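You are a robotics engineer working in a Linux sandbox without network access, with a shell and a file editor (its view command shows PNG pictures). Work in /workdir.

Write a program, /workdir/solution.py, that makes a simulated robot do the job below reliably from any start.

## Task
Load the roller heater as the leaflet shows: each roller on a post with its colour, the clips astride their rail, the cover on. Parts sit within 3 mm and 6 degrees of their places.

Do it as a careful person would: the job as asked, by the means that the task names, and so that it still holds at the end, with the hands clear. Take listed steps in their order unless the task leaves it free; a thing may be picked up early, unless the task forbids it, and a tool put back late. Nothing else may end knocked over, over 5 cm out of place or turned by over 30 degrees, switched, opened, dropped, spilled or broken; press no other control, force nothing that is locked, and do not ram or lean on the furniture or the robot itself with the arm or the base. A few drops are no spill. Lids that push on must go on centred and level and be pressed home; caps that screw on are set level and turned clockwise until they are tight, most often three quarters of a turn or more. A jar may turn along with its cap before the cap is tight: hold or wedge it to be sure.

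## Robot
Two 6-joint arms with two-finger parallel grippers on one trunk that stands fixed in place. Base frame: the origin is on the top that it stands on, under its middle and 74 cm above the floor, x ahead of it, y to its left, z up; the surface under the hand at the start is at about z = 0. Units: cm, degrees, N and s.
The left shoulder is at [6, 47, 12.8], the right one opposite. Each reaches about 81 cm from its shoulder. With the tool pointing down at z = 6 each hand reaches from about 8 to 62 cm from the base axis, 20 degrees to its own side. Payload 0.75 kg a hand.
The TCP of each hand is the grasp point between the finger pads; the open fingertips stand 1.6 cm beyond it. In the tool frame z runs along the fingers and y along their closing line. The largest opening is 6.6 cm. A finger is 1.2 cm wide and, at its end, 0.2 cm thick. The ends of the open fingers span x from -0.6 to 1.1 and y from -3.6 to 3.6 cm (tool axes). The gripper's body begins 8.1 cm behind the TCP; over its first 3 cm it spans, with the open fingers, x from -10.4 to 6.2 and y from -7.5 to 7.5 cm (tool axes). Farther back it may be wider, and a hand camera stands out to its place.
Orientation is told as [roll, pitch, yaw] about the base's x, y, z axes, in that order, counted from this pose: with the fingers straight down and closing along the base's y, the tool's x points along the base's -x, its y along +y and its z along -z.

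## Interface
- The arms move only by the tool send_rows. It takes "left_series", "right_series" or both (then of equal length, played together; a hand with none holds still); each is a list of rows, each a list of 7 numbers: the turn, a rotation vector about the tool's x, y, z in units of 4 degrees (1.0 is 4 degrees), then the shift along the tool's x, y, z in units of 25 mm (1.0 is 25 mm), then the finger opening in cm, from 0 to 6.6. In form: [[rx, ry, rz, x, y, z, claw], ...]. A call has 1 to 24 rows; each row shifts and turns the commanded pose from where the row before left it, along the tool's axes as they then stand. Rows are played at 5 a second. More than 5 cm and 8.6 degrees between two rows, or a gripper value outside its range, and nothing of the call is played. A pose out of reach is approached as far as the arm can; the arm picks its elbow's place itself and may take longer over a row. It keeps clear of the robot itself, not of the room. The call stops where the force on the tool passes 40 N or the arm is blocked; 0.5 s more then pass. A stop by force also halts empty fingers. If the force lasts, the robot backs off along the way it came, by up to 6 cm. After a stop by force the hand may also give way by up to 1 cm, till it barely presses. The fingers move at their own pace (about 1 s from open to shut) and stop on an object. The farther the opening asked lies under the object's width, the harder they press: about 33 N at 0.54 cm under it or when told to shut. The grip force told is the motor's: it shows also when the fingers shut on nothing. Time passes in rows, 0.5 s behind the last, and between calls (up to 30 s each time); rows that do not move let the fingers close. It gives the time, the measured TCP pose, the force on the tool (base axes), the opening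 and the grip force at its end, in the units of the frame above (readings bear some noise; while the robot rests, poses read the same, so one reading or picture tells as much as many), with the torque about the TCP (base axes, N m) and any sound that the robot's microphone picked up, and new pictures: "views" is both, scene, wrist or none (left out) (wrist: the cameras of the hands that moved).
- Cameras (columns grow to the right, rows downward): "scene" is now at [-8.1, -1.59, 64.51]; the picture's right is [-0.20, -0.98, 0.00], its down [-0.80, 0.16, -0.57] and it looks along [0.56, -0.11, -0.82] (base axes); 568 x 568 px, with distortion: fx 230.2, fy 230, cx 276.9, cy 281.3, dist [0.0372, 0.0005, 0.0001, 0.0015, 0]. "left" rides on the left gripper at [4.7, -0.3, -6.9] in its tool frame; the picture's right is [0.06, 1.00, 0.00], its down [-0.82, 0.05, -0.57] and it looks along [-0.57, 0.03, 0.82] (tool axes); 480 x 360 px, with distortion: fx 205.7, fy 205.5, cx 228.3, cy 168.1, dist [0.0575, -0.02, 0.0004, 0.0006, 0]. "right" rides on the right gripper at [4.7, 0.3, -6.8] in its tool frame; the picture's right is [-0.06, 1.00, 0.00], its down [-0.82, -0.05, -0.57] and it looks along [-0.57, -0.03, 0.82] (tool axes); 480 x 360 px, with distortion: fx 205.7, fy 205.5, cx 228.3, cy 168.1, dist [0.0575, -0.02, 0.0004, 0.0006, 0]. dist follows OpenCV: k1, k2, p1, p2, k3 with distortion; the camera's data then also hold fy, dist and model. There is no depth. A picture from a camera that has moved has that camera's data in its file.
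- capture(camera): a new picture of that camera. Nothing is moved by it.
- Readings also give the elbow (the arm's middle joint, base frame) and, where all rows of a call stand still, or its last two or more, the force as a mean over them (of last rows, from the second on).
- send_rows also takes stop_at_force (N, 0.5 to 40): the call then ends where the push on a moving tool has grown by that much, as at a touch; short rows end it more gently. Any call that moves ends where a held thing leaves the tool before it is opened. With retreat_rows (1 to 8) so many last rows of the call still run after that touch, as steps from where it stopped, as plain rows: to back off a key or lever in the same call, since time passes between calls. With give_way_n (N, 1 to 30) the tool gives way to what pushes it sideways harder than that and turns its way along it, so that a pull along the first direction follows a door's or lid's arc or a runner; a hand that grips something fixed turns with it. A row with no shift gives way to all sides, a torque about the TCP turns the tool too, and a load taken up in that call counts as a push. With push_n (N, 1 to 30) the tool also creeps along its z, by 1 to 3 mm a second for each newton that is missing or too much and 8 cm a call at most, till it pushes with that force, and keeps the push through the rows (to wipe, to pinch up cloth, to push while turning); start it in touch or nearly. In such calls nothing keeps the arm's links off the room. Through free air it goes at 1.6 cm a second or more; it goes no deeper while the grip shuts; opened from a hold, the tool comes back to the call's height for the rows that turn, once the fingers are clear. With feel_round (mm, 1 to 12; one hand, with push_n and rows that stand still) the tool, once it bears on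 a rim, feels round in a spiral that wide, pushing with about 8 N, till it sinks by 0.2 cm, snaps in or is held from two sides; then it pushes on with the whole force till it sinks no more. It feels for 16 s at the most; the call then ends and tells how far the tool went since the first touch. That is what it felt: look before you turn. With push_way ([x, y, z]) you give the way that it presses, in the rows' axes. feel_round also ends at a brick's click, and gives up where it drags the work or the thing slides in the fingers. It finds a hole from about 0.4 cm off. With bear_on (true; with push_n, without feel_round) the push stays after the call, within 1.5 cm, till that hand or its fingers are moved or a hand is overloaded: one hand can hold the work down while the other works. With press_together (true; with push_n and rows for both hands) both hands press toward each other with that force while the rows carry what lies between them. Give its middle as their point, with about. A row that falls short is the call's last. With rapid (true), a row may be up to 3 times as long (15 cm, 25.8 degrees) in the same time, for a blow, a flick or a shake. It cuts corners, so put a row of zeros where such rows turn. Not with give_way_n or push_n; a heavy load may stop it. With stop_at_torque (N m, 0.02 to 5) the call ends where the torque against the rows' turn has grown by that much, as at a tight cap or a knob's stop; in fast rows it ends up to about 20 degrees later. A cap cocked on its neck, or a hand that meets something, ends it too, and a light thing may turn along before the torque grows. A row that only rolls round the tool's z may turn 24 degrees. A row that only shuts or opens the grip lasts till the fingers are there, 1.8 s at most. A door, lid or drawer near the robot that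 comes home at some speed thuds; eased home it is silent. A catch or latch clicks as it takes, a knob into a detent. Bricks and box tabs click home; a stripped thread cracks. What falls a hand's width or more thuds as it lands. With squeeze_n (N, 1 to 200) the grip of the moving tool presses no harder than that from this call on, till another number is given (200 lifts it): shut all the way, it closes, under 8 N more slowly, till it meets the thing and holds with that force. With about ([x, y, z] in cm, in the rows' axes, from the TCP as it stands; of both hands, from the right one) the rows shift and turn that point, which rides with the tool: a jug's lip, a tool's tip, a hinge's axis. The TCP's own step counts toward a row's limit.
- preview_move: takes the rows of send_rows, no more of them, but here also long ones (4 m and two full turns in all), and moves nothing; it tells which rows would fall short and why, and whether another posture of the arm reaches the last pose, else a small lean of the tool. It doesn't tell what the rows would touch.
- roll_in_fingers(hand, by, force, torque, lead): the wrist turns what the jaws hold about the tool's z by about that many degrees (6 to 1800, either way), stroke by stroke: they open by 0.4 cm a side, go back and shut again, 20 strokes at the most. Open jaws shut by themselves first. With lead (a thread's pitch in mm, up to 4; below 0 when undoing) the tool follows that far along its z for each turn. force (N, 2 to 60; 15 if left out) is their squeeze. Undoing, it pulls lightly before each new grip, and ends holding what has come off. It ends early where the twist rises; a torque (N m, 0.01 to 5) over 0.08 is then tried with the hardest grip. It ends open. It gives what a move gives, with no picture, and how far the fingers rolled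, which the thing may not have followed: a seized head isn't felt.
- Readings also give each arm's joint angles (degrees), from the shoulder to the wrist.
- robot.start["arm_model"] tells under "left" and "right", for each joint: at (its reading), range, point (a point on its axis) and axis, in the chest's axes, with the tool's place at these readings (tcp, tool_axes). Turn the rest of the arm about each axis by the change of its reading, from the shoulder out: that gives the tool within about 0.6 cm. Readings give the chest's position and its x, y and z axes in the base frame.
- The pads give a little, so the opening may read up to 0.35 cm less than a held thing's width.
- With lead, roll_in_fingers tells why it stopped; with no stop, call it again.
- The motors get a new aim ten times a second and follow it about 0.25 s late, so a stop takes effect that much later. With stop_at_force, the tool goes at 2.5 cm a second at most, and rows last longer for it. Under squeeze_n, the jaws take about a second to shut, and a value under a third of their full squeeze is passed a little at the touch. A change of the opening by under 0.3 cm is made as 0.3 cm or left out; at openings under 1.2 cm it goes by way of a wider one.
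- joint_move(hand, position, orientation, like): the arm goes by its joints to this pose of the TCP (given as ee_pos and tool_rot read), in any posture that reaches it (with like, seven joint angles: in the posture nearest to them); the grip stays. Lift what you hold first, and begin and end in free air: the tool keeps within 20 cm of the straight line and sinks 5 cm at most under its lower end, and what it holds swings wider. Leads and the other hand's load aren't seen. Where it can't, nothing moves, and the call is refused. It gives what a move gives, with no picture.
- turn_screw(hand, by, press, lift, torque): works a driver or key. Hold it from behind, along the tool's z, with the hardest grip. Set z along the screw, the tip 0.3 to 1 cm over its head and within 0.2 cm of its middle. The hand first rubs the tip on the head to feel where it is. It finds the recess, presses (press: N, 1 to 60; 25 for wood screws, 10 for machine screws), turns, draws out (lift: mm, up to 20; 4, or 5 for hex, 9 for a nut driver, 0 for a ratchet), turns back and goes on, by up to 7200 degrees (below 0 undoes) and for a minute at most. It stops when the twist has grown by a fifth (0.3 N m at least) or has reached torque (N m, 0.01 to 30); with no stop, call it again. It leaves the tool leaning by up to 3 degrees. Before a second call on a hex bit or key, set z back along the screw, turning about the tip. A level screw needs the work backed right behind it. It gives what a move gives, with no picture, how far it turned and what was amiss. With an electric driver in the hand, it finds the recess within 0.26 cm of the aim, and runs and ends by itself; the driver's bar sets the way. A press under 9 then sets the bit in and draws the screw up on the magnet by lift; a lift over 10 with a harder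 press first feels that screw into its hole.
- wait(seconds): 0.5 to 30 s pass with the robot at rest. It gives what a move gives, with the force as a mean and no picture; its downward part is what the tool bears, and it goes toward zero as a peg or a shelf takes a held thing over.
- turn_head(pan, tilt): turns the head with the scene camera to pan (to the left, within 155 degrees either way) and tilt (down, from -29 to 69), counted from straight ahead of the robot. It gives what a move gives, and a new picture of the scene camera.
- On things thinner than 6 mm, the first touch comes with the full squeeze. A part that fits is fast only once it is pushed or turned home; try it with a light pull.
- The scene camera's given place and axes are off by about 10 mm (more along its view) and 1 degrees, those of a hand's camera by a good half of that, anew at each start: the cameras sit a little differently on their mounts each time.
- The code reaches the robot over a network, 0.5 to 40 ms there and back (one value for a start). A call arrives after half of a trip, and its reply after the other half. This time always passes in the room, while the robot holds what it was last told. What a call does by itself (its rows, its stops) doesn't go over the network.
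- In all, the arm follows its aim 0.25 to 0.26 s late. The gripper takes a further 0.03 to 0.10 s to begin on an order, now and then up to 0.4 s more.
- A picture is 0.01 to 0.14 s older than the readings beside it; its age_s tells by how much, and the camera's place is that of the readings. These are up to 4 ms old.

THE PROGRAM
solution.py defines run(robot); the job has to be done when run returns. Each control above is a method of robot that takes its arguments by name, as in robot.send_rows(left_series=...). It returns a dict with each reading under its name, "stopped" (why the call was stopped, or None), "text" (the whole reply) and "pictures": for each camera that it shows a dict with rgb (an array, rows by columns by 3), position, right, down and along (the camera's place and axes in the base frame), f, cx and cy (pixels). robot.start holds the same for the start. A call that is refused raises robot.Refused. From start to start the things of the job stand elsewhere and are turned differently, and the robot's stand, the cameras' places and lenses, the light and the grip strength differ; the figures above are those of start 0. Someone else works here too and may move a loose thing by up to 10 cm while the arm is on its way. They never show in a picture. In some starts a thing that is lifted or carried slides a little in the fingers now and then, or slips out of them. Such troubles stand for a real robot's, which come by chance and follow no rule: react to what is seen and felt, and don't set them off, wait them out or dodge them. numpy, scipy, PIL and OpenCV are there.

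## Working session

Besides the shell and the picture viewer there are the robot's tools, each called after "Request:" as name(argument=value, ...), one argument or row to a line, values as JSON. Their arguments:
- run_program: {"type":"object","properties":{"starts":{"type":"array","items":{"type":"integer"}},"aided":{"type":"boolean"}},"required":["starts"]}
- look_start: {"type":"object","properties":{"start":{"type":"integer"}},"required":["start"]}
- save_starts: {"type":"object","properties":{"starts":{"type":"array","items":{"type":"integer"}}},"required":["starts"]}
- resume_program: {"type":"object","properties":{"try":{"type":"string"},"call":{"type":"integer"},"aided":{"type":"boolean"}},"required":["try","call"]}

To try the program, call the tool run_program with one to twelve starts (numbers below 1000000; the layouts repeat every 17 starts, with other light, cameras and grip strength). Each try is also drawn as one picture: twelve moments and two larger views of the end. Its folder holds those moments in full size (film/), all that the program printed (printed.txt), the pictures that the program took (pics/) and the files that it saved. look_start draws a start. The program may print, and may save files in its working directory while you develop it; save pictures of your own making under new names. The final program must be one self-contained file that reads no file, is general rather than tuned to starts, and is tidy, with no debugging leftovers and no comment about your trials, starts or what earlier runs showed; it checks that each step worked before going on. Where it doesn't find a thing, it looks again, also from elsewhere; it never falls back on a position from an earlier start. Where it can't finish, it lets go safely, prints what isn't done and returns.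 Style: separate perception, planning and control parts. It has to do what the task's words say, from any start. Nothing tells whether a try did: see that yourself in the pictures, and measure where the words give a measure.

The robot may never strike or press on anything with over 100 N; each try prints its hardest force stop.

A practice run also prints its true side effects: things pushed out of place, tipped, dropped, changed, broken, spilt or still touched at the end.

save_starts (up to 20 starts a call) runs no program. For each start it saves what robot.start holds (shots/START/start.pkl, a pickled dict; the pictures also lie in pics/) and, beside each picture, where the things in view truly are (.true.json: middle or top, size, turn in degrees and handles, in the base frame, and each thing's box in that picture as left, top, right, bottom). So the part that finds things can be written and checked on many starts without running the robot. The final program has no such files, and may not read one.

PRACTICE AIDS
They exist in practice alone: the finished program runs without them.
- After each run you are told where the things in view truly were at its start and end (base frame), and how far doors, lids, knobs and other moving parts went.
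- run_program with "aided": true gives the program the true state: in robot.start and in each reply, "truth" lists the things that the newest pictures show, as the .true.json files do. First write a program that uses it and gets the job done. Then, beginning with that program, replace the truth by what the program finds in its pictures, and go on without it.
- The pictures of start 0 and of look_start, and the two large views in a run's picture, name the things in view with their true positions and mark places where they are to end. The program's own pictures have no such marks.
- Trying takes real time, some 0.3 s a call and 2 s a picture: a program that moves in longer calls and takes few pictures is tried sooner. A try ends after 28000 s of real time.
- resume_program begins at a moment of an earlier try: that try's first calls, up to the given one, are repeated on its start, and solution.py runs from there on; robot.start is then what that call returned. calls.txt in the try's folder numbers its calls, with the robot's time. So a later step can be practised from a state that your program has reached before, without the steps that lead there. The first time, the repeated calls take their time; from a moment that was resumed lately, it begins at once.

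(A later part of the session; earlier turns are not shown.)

```bash
cd /workdir; wc -l src/*.py; ls dev runs; cat src/10_geometry.py src/20_shape.py src/30_things.py
```

```text
  158 src/10_geometry.py
   99 src/20_shape.py
  171 src/30_things.py
  164 src/40_view.py
   45 src/45_search.py
   84 src/50_find.py
   69 src/55_calib.py
   90 src/60_table.py
  171 src/70_plan.py
  150 src/80_arm.py
  271 src/90_job.py
 1472 total
dev:
bias.py
build.sh
cam.py
e7.py
e8.py
fit0.py
joints.py
load.py
mkresume.py
mont.py
plot.py
raw.py
replay.py
show.py
t.sh
tr.py
trace.py
xlib.py

runs:
002_start1
003_start0
004_start15
005_start1
006_start0
006_start13
006_start2
006_start4
006_start7
006_start9
007_start3
007_start5
007_start6
008_start3
009_start7
010_start7
011_start7
012_start7
013_start7
"""Load a hot-roller heater: rollers on their posts, clips on the rail, cover on.

The file has four parts:
  geometry    poses, the arm's kinematics and the shapes of the things
  perception  finding things in pictures and fitting their edges; calibration
  planning    choosing a hand, a grasp and, where no hand reaches both ends, a stopover
  control     moving the arms, picking, seating, checking, and the job itself
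Lengths are in cm and angles in degrees. A pose is a 4 x 4 matrix.
"""
import functools
import itertools
from collections import Counter, namedtuple

import cv2
import numpy as np
from scipy.optimize import least_squares
from scipy.spatial.transform import Rotation

# =============================================================================
# Geometry
# =============================================================================

X, Y, Z = np.eye(3)
HANDS = ("left", "right")
SIDE = {"left": 1, "right": -1}
TOOL_DOWN = np.diag([-1.0, 1.0, -1.0])


def unit(v):
    return v / np.maximum(np.linalg.norm(v, axis=-1, keepdims=True), 1e-9)


def wrap(angle, period=360):
    return (angle + period / 2) % period - period / 2


def turn(axis, angle):
    """The rotation about axis 0, 1 or 2."""
    c, s = np.cos(np.radians(angle)), np.sin(np.radians(angle))
    i, j = (axis + 1) % 3, (axis + 2) % 3
    R = np.eye(3)
    R[i, i], R[i, j], R[j, i], R[j, j] = c, -s, s, c
    return R


def pose(R=np.eye(3), p=(0, 0, 0)):
    T = np.eye(4)
    T[:3, :3], T[:3, 3] = R, p
    return T


def upright(x, y, z=0.0, yaw=0.0):
    return pose(turn(2, yaw), (x, y, z))


def inverse(T):
    return pose(T[:3, :3].T, -T[:3, :3].T @ T[:3, 3])


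def apply(T, points):
    return np.asarray(points, float) @ T[:3, :3].T + T[:3, 3]


def shifted(T, by):
    """One pose, or a stack of them, moved without turning."""
    return T + pose(p=by) - np.eye(4)


def turned_about(T, R, pivot):
    return pose(R, pivot - R @ pivot) @ T


def yaw_of(T):
    return np.degrees(np.arctan2(T[1, 0], T[0, 0]))


def tilt_of(T):
    return np.degrees(np.arccos(np.clip(T[2, 2], -1, 1)))


def levelled(T):
    return upright(*T[:3, 3], yaw_of(T))


def apart(A, B):
    """The distance between two poses, seen from above."""
    return np.linalg.norm(A[:2, 3] - B[:2, 3])


def from_twist(x):
    """A pose from a rotation vector (radians) and a shift."""
    return pose(Rotation.from_rotvec(x[:3]).as_matrix(), x[3:])


def to_twist(T):
    return np.r_[Rotation.from_matrix(T[:3, :3]).as_rotvec(), T[:3, 3]]


def adjoint(T):
    """Carries a small twist from the frame T into the frame that T is given in."""
    R = T[:3, :3]
    return np.block([[R, np.zeros((3, 3))], [np.cross(T[:3, 3], R.T).T, R]])


def spread(turns, shifts):
    """The covariance of a twist with these deviations about and along the axes."""
    return np.diag(np.r_[np.radians(turns) * np.ones(3), np.multiply(shifts, np.ones(3))] ** 2)


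# ---- The arm ----------------------------------------------------------------

UPPER_ARM, FOREARM, WRIST_TO_TCP = np.array([6.0, 0.0, 30.0]), 30.0, 19.97
FLANGE = turn(1, 90)


def shoulder(hand):
    return np.array([6.0, 47.0 * SIDE[hand], 12.8])


def forward_kinematics(hand, q):
    upper = turn(2, q[0]) @ turn(1, q[1])
    fore = upper @ turn(1, q[2] - 90)
    R = fore @ turn(0, q[3]) @ turn(1, q[4]) @ turn(0, q[5]) @ FLANGE
    return pose(R, shoulder(hand) + upper @ UPPER_ARM + fore[:, 0] * FOREARM + R[:, 2] * WRIST_TO_TCP)


def inverse_kinematics(hand, T):
    """The joint angles for one tool pose or for a stack of them; out of reach the arm is straight."""
    wrist = T[..., :3, 3] - T[..., :3, 2] * WRIST_TO_TCP - shoulder(hand)
    x, y, z = np.moveaxis(wrist, -1, 0)
    upper, crook = np.linalg.norm(UPPER_ARM), np.arctan2(UPPER_ARM[0], UPPER_ARM[2])
    bend = np.arccos(np.clip((x * x + y * y + z * z - upper ** 2 - FOREARM ** 2) / (2 * upper * FOREARM), -1, 1))
    rise = np.arctan2(z, np.hypot(x, y)) + np.arctan2(FOREARM * np.sin(bend), upper + FOREARM * np.cos(bend))
    a1, dip = np.arctan2(y, x), bend - rise
    ahead = np.stack([np.cos(a1) * np.cos(dip), np.sin(a1) * np.cos(dip), -np.sin(dip)], -1)
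    across = np.stack([-np.sin(a1), np.cos(a1), 0 * a1], -1)
    M = np.stack([ahead, across, np.cross(ahead, across)], -2) @ T[..., :3, :3] @ FLANGE.T
    return np.degrees(np.stack([a1, np.pi / 2 - crook - rise, bend + crook,
                                np.arctan2(M[..., 1, 0], -M[..., 2, 0]),
                                np.arccos(np.clip(M[..., 0, 0], -1, 1)),
                                np.arctan2(M[..., 0, 1], M[..., 0, 2])], -1))


def tool_pose(position, yaw=0.0, pitch=0.0):
    """Fingers down, turned by yaw, then pitched so that they point away from the camera's side."""
    return pose(turn(2, yaw) @ turn(1, -pitch) @ TOOL_DOWN, position)


def read_tool_pose(reply, hand):
    R = Rotation.from_euler("xyz", reply[hand + "_tool_rot"], degrees=True).as_matrix()
    return pose(R @ TOOL_DOWN, reply[hand + "_ee_pos"])


def read_camera_pose(picture):
    u, _, vt = np.linalg.svd(np.array([picture["right"], picture["down"], picture["along"]]).T)
    return pose(u @ vt, picture["position"])


# ---- Shapes -----------------------------------------------------------------

STUFFS = ("nothing", "purple", "pink", "green", "yellow", "maroon", "dark", "white", "metal", "clear")
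NOTHING, PURPLE, PINK, GREEN, YELLOW, MAROON, DARK, WHITE, METAL, CLEAR = range(len(STUFFS))
ANYTHING = tuple(range(len(STUFFS)))


class Shape:
    """Solids, which may hide each other, and points on their edges, to be matched to a picture.

    An edge point shows on the outline if the outline's normal lies between its two face
    normals. Rounding is the radius that the edge is rounded with; slack is how far it may
    lie off its place, for edges of loose parts.
    """

    def __init__(self):
        self.boxes, self.cylinders, self.edges = [], [], []

    def edge(self, points, along, face_a, face_b, stuff, rounding=0.0, beyond=ANYTHING, side=0, slack=0.0):
        n = len(points)
        vectors = [np.broadcast_to(np.asarray(v, float), (n, 3)) for v in (points, along, face_a, face_b)]
        allowed = np.isin(ANYTHING, beyond) & (np.array(ANYTHING) != stuff)
        self.edges.append((*vectors, np.full(n, stuff), np.full(n, rounding), np.tile(allowed, (n, 1)),
                           np.full(n, side), np.full(n, slack)))

    def line(self, a, b, count, *faces_and_stuff, **more):
        a, b = np.array(a, float), np.array(b, float)
        self.edge(a + (np.arange(count)[:, None] + 0.5) / count * (b - a), unit(b - a), *faces_and_stuff, **more)

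    def circle(self, centre, radius, count, face, stuff, **more):
        angle = np.arange(count) * 2 * np.pi / count
        out = np.stack([np.cos(angle), np.sin(angle), 0 * angle], 1)
        self.edge(centre + out * radius, np.cross(Z, out), out, face, stuff, **more)

    def flanks(self, x, y, z0, z1, radius, count, stuff, **more):
        for side in (-1, 1):
            self.line((x, y, z0), (x, y, z1), count, 0 * Z, 0 * Z, stuff, rounding=radius, side=side, **more)

    def cylinder(self, x, y, z0, z1, radius, stuff):
        self.cylinders.append((x, y, z0, z1, radius, stuff))

    def box(self, centre, half, stuff, spacing=None, rounding=0.0, R=np.eye(3), **more):
        centre, half = np.array(centre, float), np.array(half, float)
        self.boxes.append((centre, half, R, stuff))
        for i, sign_a, sign_b in itertools.product(range(3), (-1, 1), (-1, 1)) if spacing else ():
            j, k = (i + 1) % 3, (i + 2) % 3
            a, b = sign_a * R[:, j], sign_b * R[:, k]
            round_by = 0.0 if min(a[2], b[2]) < -0.99 else rounding
            middle = centre + a * (half[j] - round_by) + b * (half[k] - round_by)
            reach = R[:, i] * (half[i] - rounding)
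            self.line(middle - reach, middle + reach, int(np.ceil(2 * half[i] / spacing)), a, b, stuff,
                      rounding=round_by, **more)

    def finish(self):
        (self.points, self.along, self.face_a, self.face_b, self.stuff, self.rounding, self.allowed,
         self.side, self.slack) = (np.concatenate(column) for column in zip(*self.edges))
        self.edges_only = not self.boxes and not self.cylinders
        self.boxes = [np.array(column) for column in zip(*self.boxes)]
        self.cylinders = np.array(self.cylinders).reshape(-1, 6).T
        opaque = self.points[self.stuff != CLEAR]
        self.middle = (opaque.min(0) + opaque.max(0)) / 2
        self.radius = 1.15 * np.linalg.norm(opaque - self.middle, axis=1).max()
        return self

    def outline(self, eye):
        """The edge points as seen from eye, their outward normals, and which may be on the outline."""
        normal = unit(np.cross(self.along, self.points - eye))
        outward = np.sign((normal * (self.face_a + self.face_b)).sum(1))
        normal *= np.where(self.side, self.side, outward)[:, None]
        shows = ((normal * self.face_a).sum(1) > -0.02) & ((normal * self.face_b).sum(1) > -0.02)
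        return self.points + normal * self.rounding[:, None], normal, shows

    def cast(self, eye, through):
        """How far each ray from eye through a point goes, and the stuff that it meets."""
        rays = unit(through - eye)
        enter, leave = [np.full((len(rays), 1), 1e6)], [np.full((len(rays), 1), 2e6)]
        stuffs = [[NOTHING]]
        with np.errstate(all="ignore"):
            if self.boxes:
                centre, half, R, stuff = self.boxes
                origin = np.einsum("bi,bij->bj", eye - centre, R)
                slope = 1 / (rays @ R.transpose(1, 0, 2).reshape(3, -1)).reshape(len(rays), -1, 3)
                middle, span = -origin * slope, half * np.abs(slope)
                enter.append((middle - span).max(2))
                leave.append((middle + span).min(2))
                stuffs.append(stuff)
            x, y, z0, z1, radius, stuff = self.cylinders
            origin = np.stack([eye[0] - x, eye[1] - y])
            a, b = (rays[:, :2] ** 2).sum(1, keepdims=True), rays[:, :2] @ origin
            root = np.sqrt(b * b - a * ((origin ** 2).sum(0) - radius ** 2))
            low, high = (z0 - eye[2]) / rays[:, 2:], (z1 - eye[2]) / rays[:, 2:]
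            enter.append(np.maximum((-b - root) / a, np.minimum(low, high)))
            leave.append(np.minimum((-b + root) / a, np.maximum(low, high)))
            stuffs.append(stuff.astype(int))
            enter, leave = np.hstack(enter), np.hstack(leave)
            enter = np.where((enter < leave) & (enter > 0), enter, np.inf)
        return enter.min(1), np.concatenate(stuffs)[enter.argmin(1)]


# ---- The things of the job --------------------------------------------------
# Each has its origin in the middle of its foot. The heater's x points to the clip rail,
# a clip's x runs across its rail, and the cover's x runs along its handle.

RIM_TOP, DECK_TOP, RAIL_TOP, POST_TOP = 4.3, 5.0, 7.2, 9.6
RAIL_X, ROLLER_HEIGHT, COVER_TOP = 10.4, 6.2, 8.2
POST_RADIUS = {PURPLE: 1.0, PINK: 0.72, GREEN: 0.47}


def roller_shape(colour, radius):
    shape, low, high, top = Shape(), 0.53, ROLLER_HEIGHT - 0.55, ROLLER_HEIGHT
    shape.cylinder(0, 0, 0, low, 0.97 * radius, WHITE)
    shape.cylinder(0, 0, low, high, 0.98 * radius, colour)
    shape.cylinder(0, 0, high, top, radius, WHITE)
    shape.cylinder(0, 0, top, top + 0.01, 0.484 * radius, colour)
    shape.circle(top * Z, 0.484 * radius, 32, 0 * Z, colour)
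    shape.circle(top * Z, radius, 28, Z, WHITE, beyond=[NOTHING])
    shape.circle(high * Z, radius, 40, 0 * Z, WHITE, beyond=[colour])
    shape.circle(low * Z, 0.98 * radius, 40, 0 * Z, colour)
    shape.flanks(0, 0, low + 0.2, high - 0.3, 0.98 * radius, 16, colour)
    return shape.finish()


def clip_shape():
    shape = Shape()

    def slab(a, b, half_thick, half_long, y=0.0):
        a, b = np.array([a[0], y, a[1]]), np.array([b[0], y, b[1]])
        along = unit(b - a)
        shape.box((a + b) / 2, (np.linalg.norm(b - a) / 2 + 0.12, half_long, half_thick), YELLOW, spacing=0.24,
                  R=np.c_[along, Y, np.cross(along, Y)])

    slab((-0.49, 2.53), (0.49, 2.53), 0.16, 1.2)
    for s in (-1, 1):
        slab((s * 0.49, 2.53), (s * 1.06, 1.71), 0.16, 1.2)
        slab((s * 1.06, 1.71), (s * 1.06, 0.89), 0.16, 1.2)
        slab((s * 0.45, 2.63), (s * 0.8, 3.72), 0.125, 0.79)
        for y in np.linspace(-0.99, 0.99, 4):
            slab((s * 1.06, 0.89), (s * 0.57, 0.19), 0.16, 0.21, y)
    return shape.finish()


def cover_shape():
    shape = Shape()
    shape.box((0, 0, COVER_TOP + 1.0), (3.52, 0.78, 1.0), MAROON, spacing=0.21, rounding=0.21)
    shape.box((0, 0, COVER_TOP / 2), (13.3, 7.25, COVER_TOP / 2), CLEAR, spacing=0.7, rounding=0.3)
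    return shape.finish()


Grasp = namedtuple("Grasp", "tool pinch width cost makeshift")


def grasps(width, depth, height, yaw=0, pitches=(0, 8, 16, 24), makeshift=False):
    """Tool poses in a part's frame that pinch it at that height, that far from the TCP along the fingers.

    A makeshift grasp serves only to stand the part somewhere else.
    """
    pinch, tools = np.array([0.28, 0, depth]), [tool_pose((0, 0, 0), yaw, pitch) for pitch in pitches]
    return [Grasp(shifted(tool, height * Z - apply(tool, pinch)), pinch, width, (pitch - 4) ** 2 / 1200, makeshift)
            for tool, pitch in zip(tools, pitches)]


class Kind:
    """A sort of part.

    blocks  its bulk, as (half x, half y, radius, top) of rounded prisms
    entry   the height over its seat at which it meets its post, rail or deck
    resistance  the force that it may take to get past that height
    turns   the turns about its axis that leave it as it is
    """

    def __init__(self, name, stuff, shape, blocks, grasps, entry, resistance=7, squeeze=28):
        self.name, self.stuff, self.shape, self.blocks = name, stuff, shape, np.array(blocks, float)
        self.grasps, self.entry, self.resistance, self.squeeze = grasps, entry, resistance, squeeze
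        self.round, self.height = not self.blocks[:, :2].any(), self.blocks[:, 3].max()
        self.turns = np.array([upright(0, 0, 0, angle) for angle in range(0, 360, 10 if self.round else 180)])


def roller_kind(name, colour, radius):
    return Kind(name, colour, roller_shape(colour, radius), [(0, 0, radius, ROLLER_HEIGHT)],
                grasps(2 * radius - 0.17, 1.7, ROLLER_HEIGHT - 2.1), POST_TOP - DECK_TOP)


ROLLERS = LARGE, MEDIUM, SMALL = (roller_kind("large purple roller", PURPLE, 1.85),
                                  roller_kind("medium pink roller", PINK, 1.415),
                                  roller_kind("small green roller", GREEN, 1.125))
CLIP = Kind("clip", YELLOW, clip_shape(), [(1.27, 1.2, 0, 2.4), (0.95, 0.8, 0, 3.85)],
            grasps(1.62, 0.85, 3.8, yaw=90) + grasps(2.3, 1.0, 2.55, pitches=(0, 12), makeshift=True),
            RAIL_TOP - DECK_TOP, resistance=26)
COVER = Kind("cover", MAROON, cover_shape(), [(13.3, 7.3, 0, COVER_TOP), (3.5, 0.8, 0, COVER_TOP + 2)],
             grasps(1.45, 1.1, COVER_TOP + 1.1), DECK_TOP - RIM_TOP)
KINDS = (*ROLLERS, CLIP, COVER)  # in the leaflet's order

# What goes where, in the heater's frame.
SLOTS = ([(LARGE, upright(-10.2 + 5.0 * k, 3.5, DECK_TOP)) for k in range(4)]
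         + [(MEDIUM, upright(-10.6 + 3.8 * k, -3.8, DECK_TOP)) for k in range(3)]
         + [(SMALL, upright(0.5 + 3.1 * k, -3.8, DECK_TOP)) for k in range(3)]
         + [(CLIP, upright(RAIL_X, -4.5 + 3.0 * k, DECK_TOP)) for k in range(4)]
         + [(COVER, upright(0, 0, RIM_TOP))])


@functools.lru_cache(maxsize=4)
def heater_shape(loaded=frozenset()):
    shape = Shape()
    shape.box((0, 0, RIM_TOP / 2), (13.5, 7.5, RIM_TOP / 2), WHITE)
    shape.box((0, 0, (RIM_TOP + DECK_TOP) / 2), (12.9, 6.9, (DECK_TOP - RIM_TOP) / 2), DARK, spacing=0.45,
              rounding=0.26, beyond=[NOTHING, WHITE])
    shape.box((RAIL_X, 0, (DECK_TOP + RAIL_TOP) / 2), (0.26, 6.1, (RAIL_TOP - DECK_TOP) / 2 - 0.02), WHITE,
              spacing=0.45, rounding=0.05, beyond=[DARK])
    for k in range(-2, 3):
        shape.box((RAIL_X, 3.02 * k, DECK_TOP + 0.4), (0.79, 0.145, 0.4), WHITE, spacing=0.2, rounding=0.05,
                  beyond=[DARK])
    for slot, (kind, seat) in enumerate(SLOTS):
        x, y, z = seat[:3, 3]
        if kind.round and slot in loaded:
            for _, _, low, high, radius, stuff in kind.shape.cylinders.T:
                shape.cylinder(x, y, z + low, z + high, radius + 0.1 * (low < ROLLER_HEIGHT), stuff)
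            shape.circle((x, y, z + ROLLER_HEIGHT), radius, 12, 0 * Z, kind.stuff, slack=0.2)
        elif kind.round:
            ring, post = kind.blocks[0, 2] + 0.16, POST_RADIUS[kind.stuff]
            shape.cylinder(x, y, z, z + 0.02, ring, kind.stuff)
            shape.cylinder(x, y, z, POST_TOP, post + 0.03, METAL)
            shape.circle(seat[:3, 3] + 0.02 * Z, ring, 28, 0 * Z, kind.stuff, beyond=[DARK])
            shape.flanks(x, y, z + 2.5, POST_TOP - 0.7, post, 4, METAL, beyond=[DARK])
        elif kind is CLIP and slot in loaded:
            for half_x, half_y, _, top in kind.blocks:
                shape.box((x, y, z + top / 2), (half_x + 0.1, half_y + 0.1, top / 2), YELLOW)
    return shape.finish()


# ---- The hand ---------------------------------------------------------------

TIP_NEAR, TIP_FAR = np.array([0.81, 0.03, 1.78]), np.array([-0.18, 0.0, 1.69])
OUTER_EDGE, INNER_EDGE = np.array([0.188, 0.483, -1.0]), np.array([-0.369, 0.103, -1.0])


def on_finger(points, side, opening):
    return (np.asarray(points) + opening / 2 * Y) * [1, side, 1]


def finger_shape(opening):
    """The edges of both fingers that the hand's camera sees."""
    shape = Shape()
    for side in (-1, 1):
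        near, far, outer, inner = on_finger([TIP_NEAR, TIP_FAR, TIP_NEAR + 3 * OUTER_EDGE,
                                             TIP_FAR + 3.7 * INNER_EDGE], side, opening)
        shape.line(near, outer, 20, X + Z, X + Z, DARK)
        shape.line(near, far, 7, -side * Y, -side * Y, DARK)
        shape.line(far, inner, 24, -side * Y - X, -side * Y - X, DARK)
    return shape.finish()


def finger_outline(side, opening):
    """A polygon round all that one finger may hide from the hand's camera."""
    knee, root = TIP_NEAR + 3.9 * OUTER_EDGE, TIP_FAR + 10.5 * INNER_EDGE
    return on_finger([root, TIP_FAR, TIP_NEAR, knee, knee + [0.3, 14, 0], root + 14 * Y], side, opening)


def hand_points(opening):
    """Points on the fingers, the camera and the gripper's body, for clearance checks."""
    points = []
    for back, side in itertools.product((0, 0.6, 1.2, 1.8, 2.4, 3, 3.6, 4.4, 5.5, 7, 8.5), (-1, 1)):
        xs = np.linspace(TIP_FAR[0] + back * INNER_EDGE[0], TIP_NEAR[0] + back * OUTER_EDGE[0], 3)
        ys = (back * INNER_EDGE[1], 0.12 + 0.44 * back)
        points += [on_finger((x, y, 1.75 - back), side, opening) for x in xs for y in ys]
    points += list(itertools.product((3.3, 6.2), (-1.6, 1.6), (-6.0, -8.0)))
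    points += list(itertools.product((-4.0, 1.0, 6.2), (-7.5, -3.7, 0, 3.7, 7.5), (-8.1,)))
    points += list(itertools.product((-10.4,), (-3.0, 0, 3.0), (-8.1,)))
    return np.array(points)
```

```bash
cd /workdir; cat src/40_view.py src/45_search.py
```

```text
# =============================================================================
# Perception
# =============================================================================

# Hue range and the saturation over which a colour fades in.
HUES = {PURPLE: (258, 314, 0.15, 0.4), PINK: (318, 368, 0.1, 0.3), GREEN: (135, 205, 0.15, 0.4),
        YELLOW: (28, 64, 0.42, 0.9), MAROON: (294, 366, 0.12, 0.35)}


def ramp(value, low, high):
    return np.clip((value - low) / (high - low), 0, 1)


def likeness(rgb, stuff):
    """How much each pixel of a two-dimensional array looks like that stuff."""
    if stuff == CLEAR:
        return (rgb[..., 2] - rgb[..., 1]) / 25
    if stuff not in HUES:
        return np.log(rgb.mean(-1) + 10) * (-2 if stuff == DARK else 2)
    hue, saturation, value = np.moveaxis(cv2.cvtColor(rgb, cv2.COLOR_RGB2HSV), -1, 0)
    first, last, pale, full = HUES[stuff]
    inside = (last - first) / 2 - np.abs(wrap(hue - (first + last) / 2))
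    colourful = ramp(saturation * value, 4, 12) * ramp(saturation, 0.08, 0.2)
    if stuff == YELLOW:  # wood is as yellow only where it is paler
        saturation = saturation + 0.016 * (hue - 32)
    like = ramp(inside, -3, 5) * ramp(saturation, pale, full) * colourful
    return like - np.log(rgb[..., 1] / 150 + 0.1) if stuff == MAROON else like


class View:
    """An undistorted picture, the camera's pose, and how far that pose may be off."""

    def __init__(self, picture, camera, doubt):
        height, width = picture["rgb"].shape[:2]
        self.focal = np.array([picture["f"], picture.get("fy", picture["f"])], float)
        self.centre = np.array([picture["cx"], picture["cy"]], float)
        K = np.array([[self.focal[0], 0, self.centre[0]], [0, self.focal[1], self.centre[1]], [0, 0, 1]])
        u, v = cv2.initUndistortRectifyMap(K, np.array(picture.get("dist", [0.0] * 5), float), None, K,
                                           (width, height), cv2.CV_32FC1)
        self.rgb = cv2.remap(picture["rgb"].astype(np.float32), u, v, cv2.INTER_CUBIC,
                             borderMode=cv2.BORDER_REPLICATE).clip(0, 255)
        self.blind = ((u < 1) | (v < 1) | (u > width - 2) | (v > height - 2)).astype(np.float32)
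        self.camera, self.doubt, self.maps = camera, doubt, {}

    @property
    def eye(self):
        return self.camera[:3, 3]

    def project(self, points):
        seen = apply(inverse(self.camera), points)
        return seen[..., :2] / np.maximum(seen[..., 2:], 0.05) * self.focal + self.centre

    def unproject(self, pixels, height):
        """Where the rays through these pixels meet a level plane."""
        flat = (np.asarray(pixels, float) - self.centre) / self.focal
        rays = np.concatenate([flat, np.ones_like(flat[..., :1])], -1) @ self.camera[:3, :3].T
        return self.eye + rays * (height - self.eye[2]) / np.minimum(rays[..., 2:], -1e-3)

    def sample(self, image, pixels, outside=0.0):
        pixels = np.clip(pixels, -1e4, 1e4).astype(np.float32)
        return cv2.remap(image, pixels[..., 0], pixels[..., 1], cv2.INTER_LINEAR,
                         borderMode=cv2.BORDER_CONSTANT, borderValue=outside)

    def hidden(self, pixels):
        return self.sample(self.blind, pixels, outside=1.0) > 0.01

    def map_of(self, stuff):
        if stuff not in self.maps:
            self.maps[stuff] = likeness(cv2.GaussianBlur(self.rgb, (0, 0), 0.7), stuff)
        return self.maps[stuff]

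    def mask(self, outline, margin=3, convex=False):
        """Leave out what lies within this outline of points, or within their hull."""
        pixels = np.clip(self.project(outline), -3000, 3000).round().astype(np.int32)
        pixels = cv2.convexHull(pixels) if convex else pixels
        cv2.fillPoly(self.blind, [pixels], 1.0)
        cv2.polylines(self.blind, [pixels], True, 1.0, 2 * margin)


class Fit:
    """A shape matched to the edges in a view, from a guessed pose and that guess's covariance."""

    PIXEL_NOISE = 0.8

    def __init__(self, view, shape, guess, doubt, reaches=(10, 6, 4, 2.5), others=()):
        self.view, self.shape, self.pose, self.others = view, shape, guess, others
        carry = adjoint(inverse(guess) @ view.camera)
        prior = np.linalg.inv(doubt + carry @ view.doubt @ carry.T)
        for reach in reaches:
            self.find_edges(reach)
            for _ in range(4):
                miss, slope = self.misses()
                weight = 1 / (1 + (4 * miss / reach) ** 2) / self.PIXEL_NOISE ** 2
                self.information = slope.T @ (slope * weight[:, None])
                pull = slope.T @ (weight * miss) + prior @ to_twist(inverse(guess) @ self.pose)
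                self.pose = self.pose @ from_twist(-np.linalg.solve(self.information + prior, pull))
        self.covariance = np.linalg.inv(self.information + prior)
        self.support = int((np.abs(self.misses()[0]) < 1.0).sum())
        self.share = self.support / max(self.expected, 1)

    def good(self, support, share):
        return self.support >= support and self.share >= share

    def visible_edges(self):
        """The edge points that should show, with their pixels and their outward directions there."""
        view, shape = self.view, self.shape
        eye = apply(inverse(self.pose), view.eye)
        points, normals, shows = shape.outline(eye)
        pixels = view.project(apply(self.pose, points))
        index = np.flatnonzero(shows & ~view.hidden(pixels[None])[0])
        points, normals, pixels = points[index], normals[index], pixels[index]
        distance = np.linalg.norm(points - eye, axis=1)
        step = normals * (2.0 * distance / view.focal[0])[:, None]
        inner, outer = shape.cast(eye, points - step)[1], shape.cast(eye, points + step)[1]
        keep = ((inner == shape.stuff[index]) | shape.edges_only) & shape.allowed[index, outer]
        for other, place in self.others:
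            into = inverse(place) @ self.pose
            for probe in (points - step, points + step):
                depth, stuff = other.cast(apply(into, eye), apply(into, probe))
                keep &= (depth > distance) & (stuff != shape.stuff[index])
        along = unit(view.project(apply(self.pose, points + 0.01 * shape.along[index])) - pixels)
        out = along[:, ::-1] * [1, -1]
        out *= np.sign(((view.project(apply(self.pose, points + 0.01 * normals)) - pixels) * out).sum(1))[:, None]
        return index[keep], pixels[keep], out[keep]

    def find_edges(self, reach):
        """Search across each visible edge for the step where its stuff ends."""
        index, pixels, out = self.visible_edges()
        self.expected, self.index, self.found, self.out = len(index), index, pixels, out
        if not len(index):
            return
        steps = np.arange(-reach - 2.5, reach + 2.51, 0.5)
        lines = pixels[:, None] + steps[:, None] * out[:, None]
        along = (out[:, ::-1] * [1, -1])[:, None]
        profile = sum(self.view.sample(self.view.rgb, lines + k * along) for k in (-1, 0, 1)) / 3
        profile = cv2.GaussianBlur(profile, (9, 1), 1.4)
        cue = np.zeros(profile.shape[:2], np.float32)
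        stuffs = self.shape.stuff[index]
        for stuff in np.unique(stuffs):
            cue[stuffs == stuff] = likeness(profile[stuffs == stuff], stuff)
        jump = np.linalg.norm(profile[:, 2:-4] - profile[:, 4:-2], axis=2)
        drop = ramp(cue[:, :-6] - cue[:, 6:], 0.03, 0.4)
        hidden = self.view.hidden(lines)
        drop[hidden[:, :-6] | hidden[:, 6:]] = 0
        before, here, after = jump[:, :-2], jump[:, 1:-1], jump[:, 2:]
        steps = steps[4:-4]
        strength = np.where((here >= before) & (here >= after), here * drop[:, 1:-1], 0)
        best = np.arange(len(index)), (np.sqrt(strength) * np.exp(-0.5 * (steps / reach) ** 2)).argmax(1)
        offset = steps[best[1]] + 0.25 * (before - after)[best] / np.minimum((before - 2 * here + after)[best], -1e-6)
        keep = strength[best] > 2.5
        self.index, self.found, self.out = index[keep], (pixels + offset[:, None] * out)[keep], out[keep]

    def misses(self):
        """By how many pixels each edge is missed, and how that changes with a twist of the shape."""
        T = inverse(self.view.camera) @ self.pose
        points = self.shape.outline(inverse(T)[:3, 3])[0][self.index]
        seen = apply(T, points)
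        flat, scaled = seen[:, :2] / seen[:, 2:], self.out * self.view.focal
        miss = ((flat * self.view.focal + self.view.centre - self.found) * self.out).sum(1)
        pull = np.c_[scaled, -(scaled * flat).sum(1)] / seen[:, 2:] @ T[:3, :3]
        leeway = np.hypot(1, self.shape.slack[self.index] * self.view.focal[0] / seen[:, 2])
        return miss / leeway, np.c_[np.cross(points, pull), pull] / leeway[:, None]


def grid(radius, step):
    """Level shifts within a disc."""
    ticks = np.arange(-(radius // step), radius // step + 1) * step
    x, y = np.meshgrid(ticks, ticks)
    inside = np.hypot(x, y) <= radius + 1e-6
    return np.c_[x[inside], y[inside], 0 * x[inside]]


def match(view, shape, T, shifts, stuffs):
    """How well the shape's patches of these stuffs agree with the view, at each shift from T."""
    eye = apply(inverse(T), view.eye)
    toward = unit(shape.middle - eye)
    across = unit(np.cross(toward, [0.6, 0.8, 0.01]))
    through = shape.middle + grid(shape.radius, shape.radius / 12)[:, :2] @ [across, np.cross(toward, across)]
    depth, seen = shape.cast(eye, through)
    points = np.where((seen != NOTHING)[:, None], eye + unit(through - eye) * depth[:, None], through)
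    gaps = np.linalg.norm(through[:, None] - through[(seen != NOTHING) & (seen != CLEAR)], axis=2).min(1)
    near = gaps < shape.radius / 4
    points, seen = points[near], seen[near]
    pixels = view.project(apply(T, points) + shifts[:, None])
    open_to_view = ~view.hidden(pixels)
    weight = open_to_view / np.maximum(open_to_view.sum(1, keepdims=True), 1)
    score = 0
    for stuff in stuffs:
        value, wanted = view.sample(view.map_of(stuff), pixels), (seen == stuff).astype(float)
        mean, share = (weight * value).sum(1), weight @ wanted
        variances = ((weight * value ** 2).sum(1) - mean ** 2 + 0.005) * (share - share ** 2 + 0.002)
        score = score + ((weight * value) @ wanted - mean * share) / np.sqrt(variances)
    return score / len(stuffs) * np.sqrt(ramp(open_to_view.mean(1), 0.0, 0.6))


def search(view, shape, starts, radius, step, stuffs, count=1):
    """The best few (score, pose), shifting each of the starting poses over a disc."""
    shifts, best = grid(radius, step), []
    for T in starts:
        score = match(view, shape, T, shifts, stuffs)
        best.append((score.max(), shifted(T, shifts[score.argmax()])))
    return sorted(best, key=lambda entry: -entry[0])[:count]


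def turned(T, angles):
    """The pose turned about the vertical through its origin, by each of the angles."""
    return [pose(turn(2, angle) @ T[:3, :3], T[:3, 3]) for angle in angles]
```

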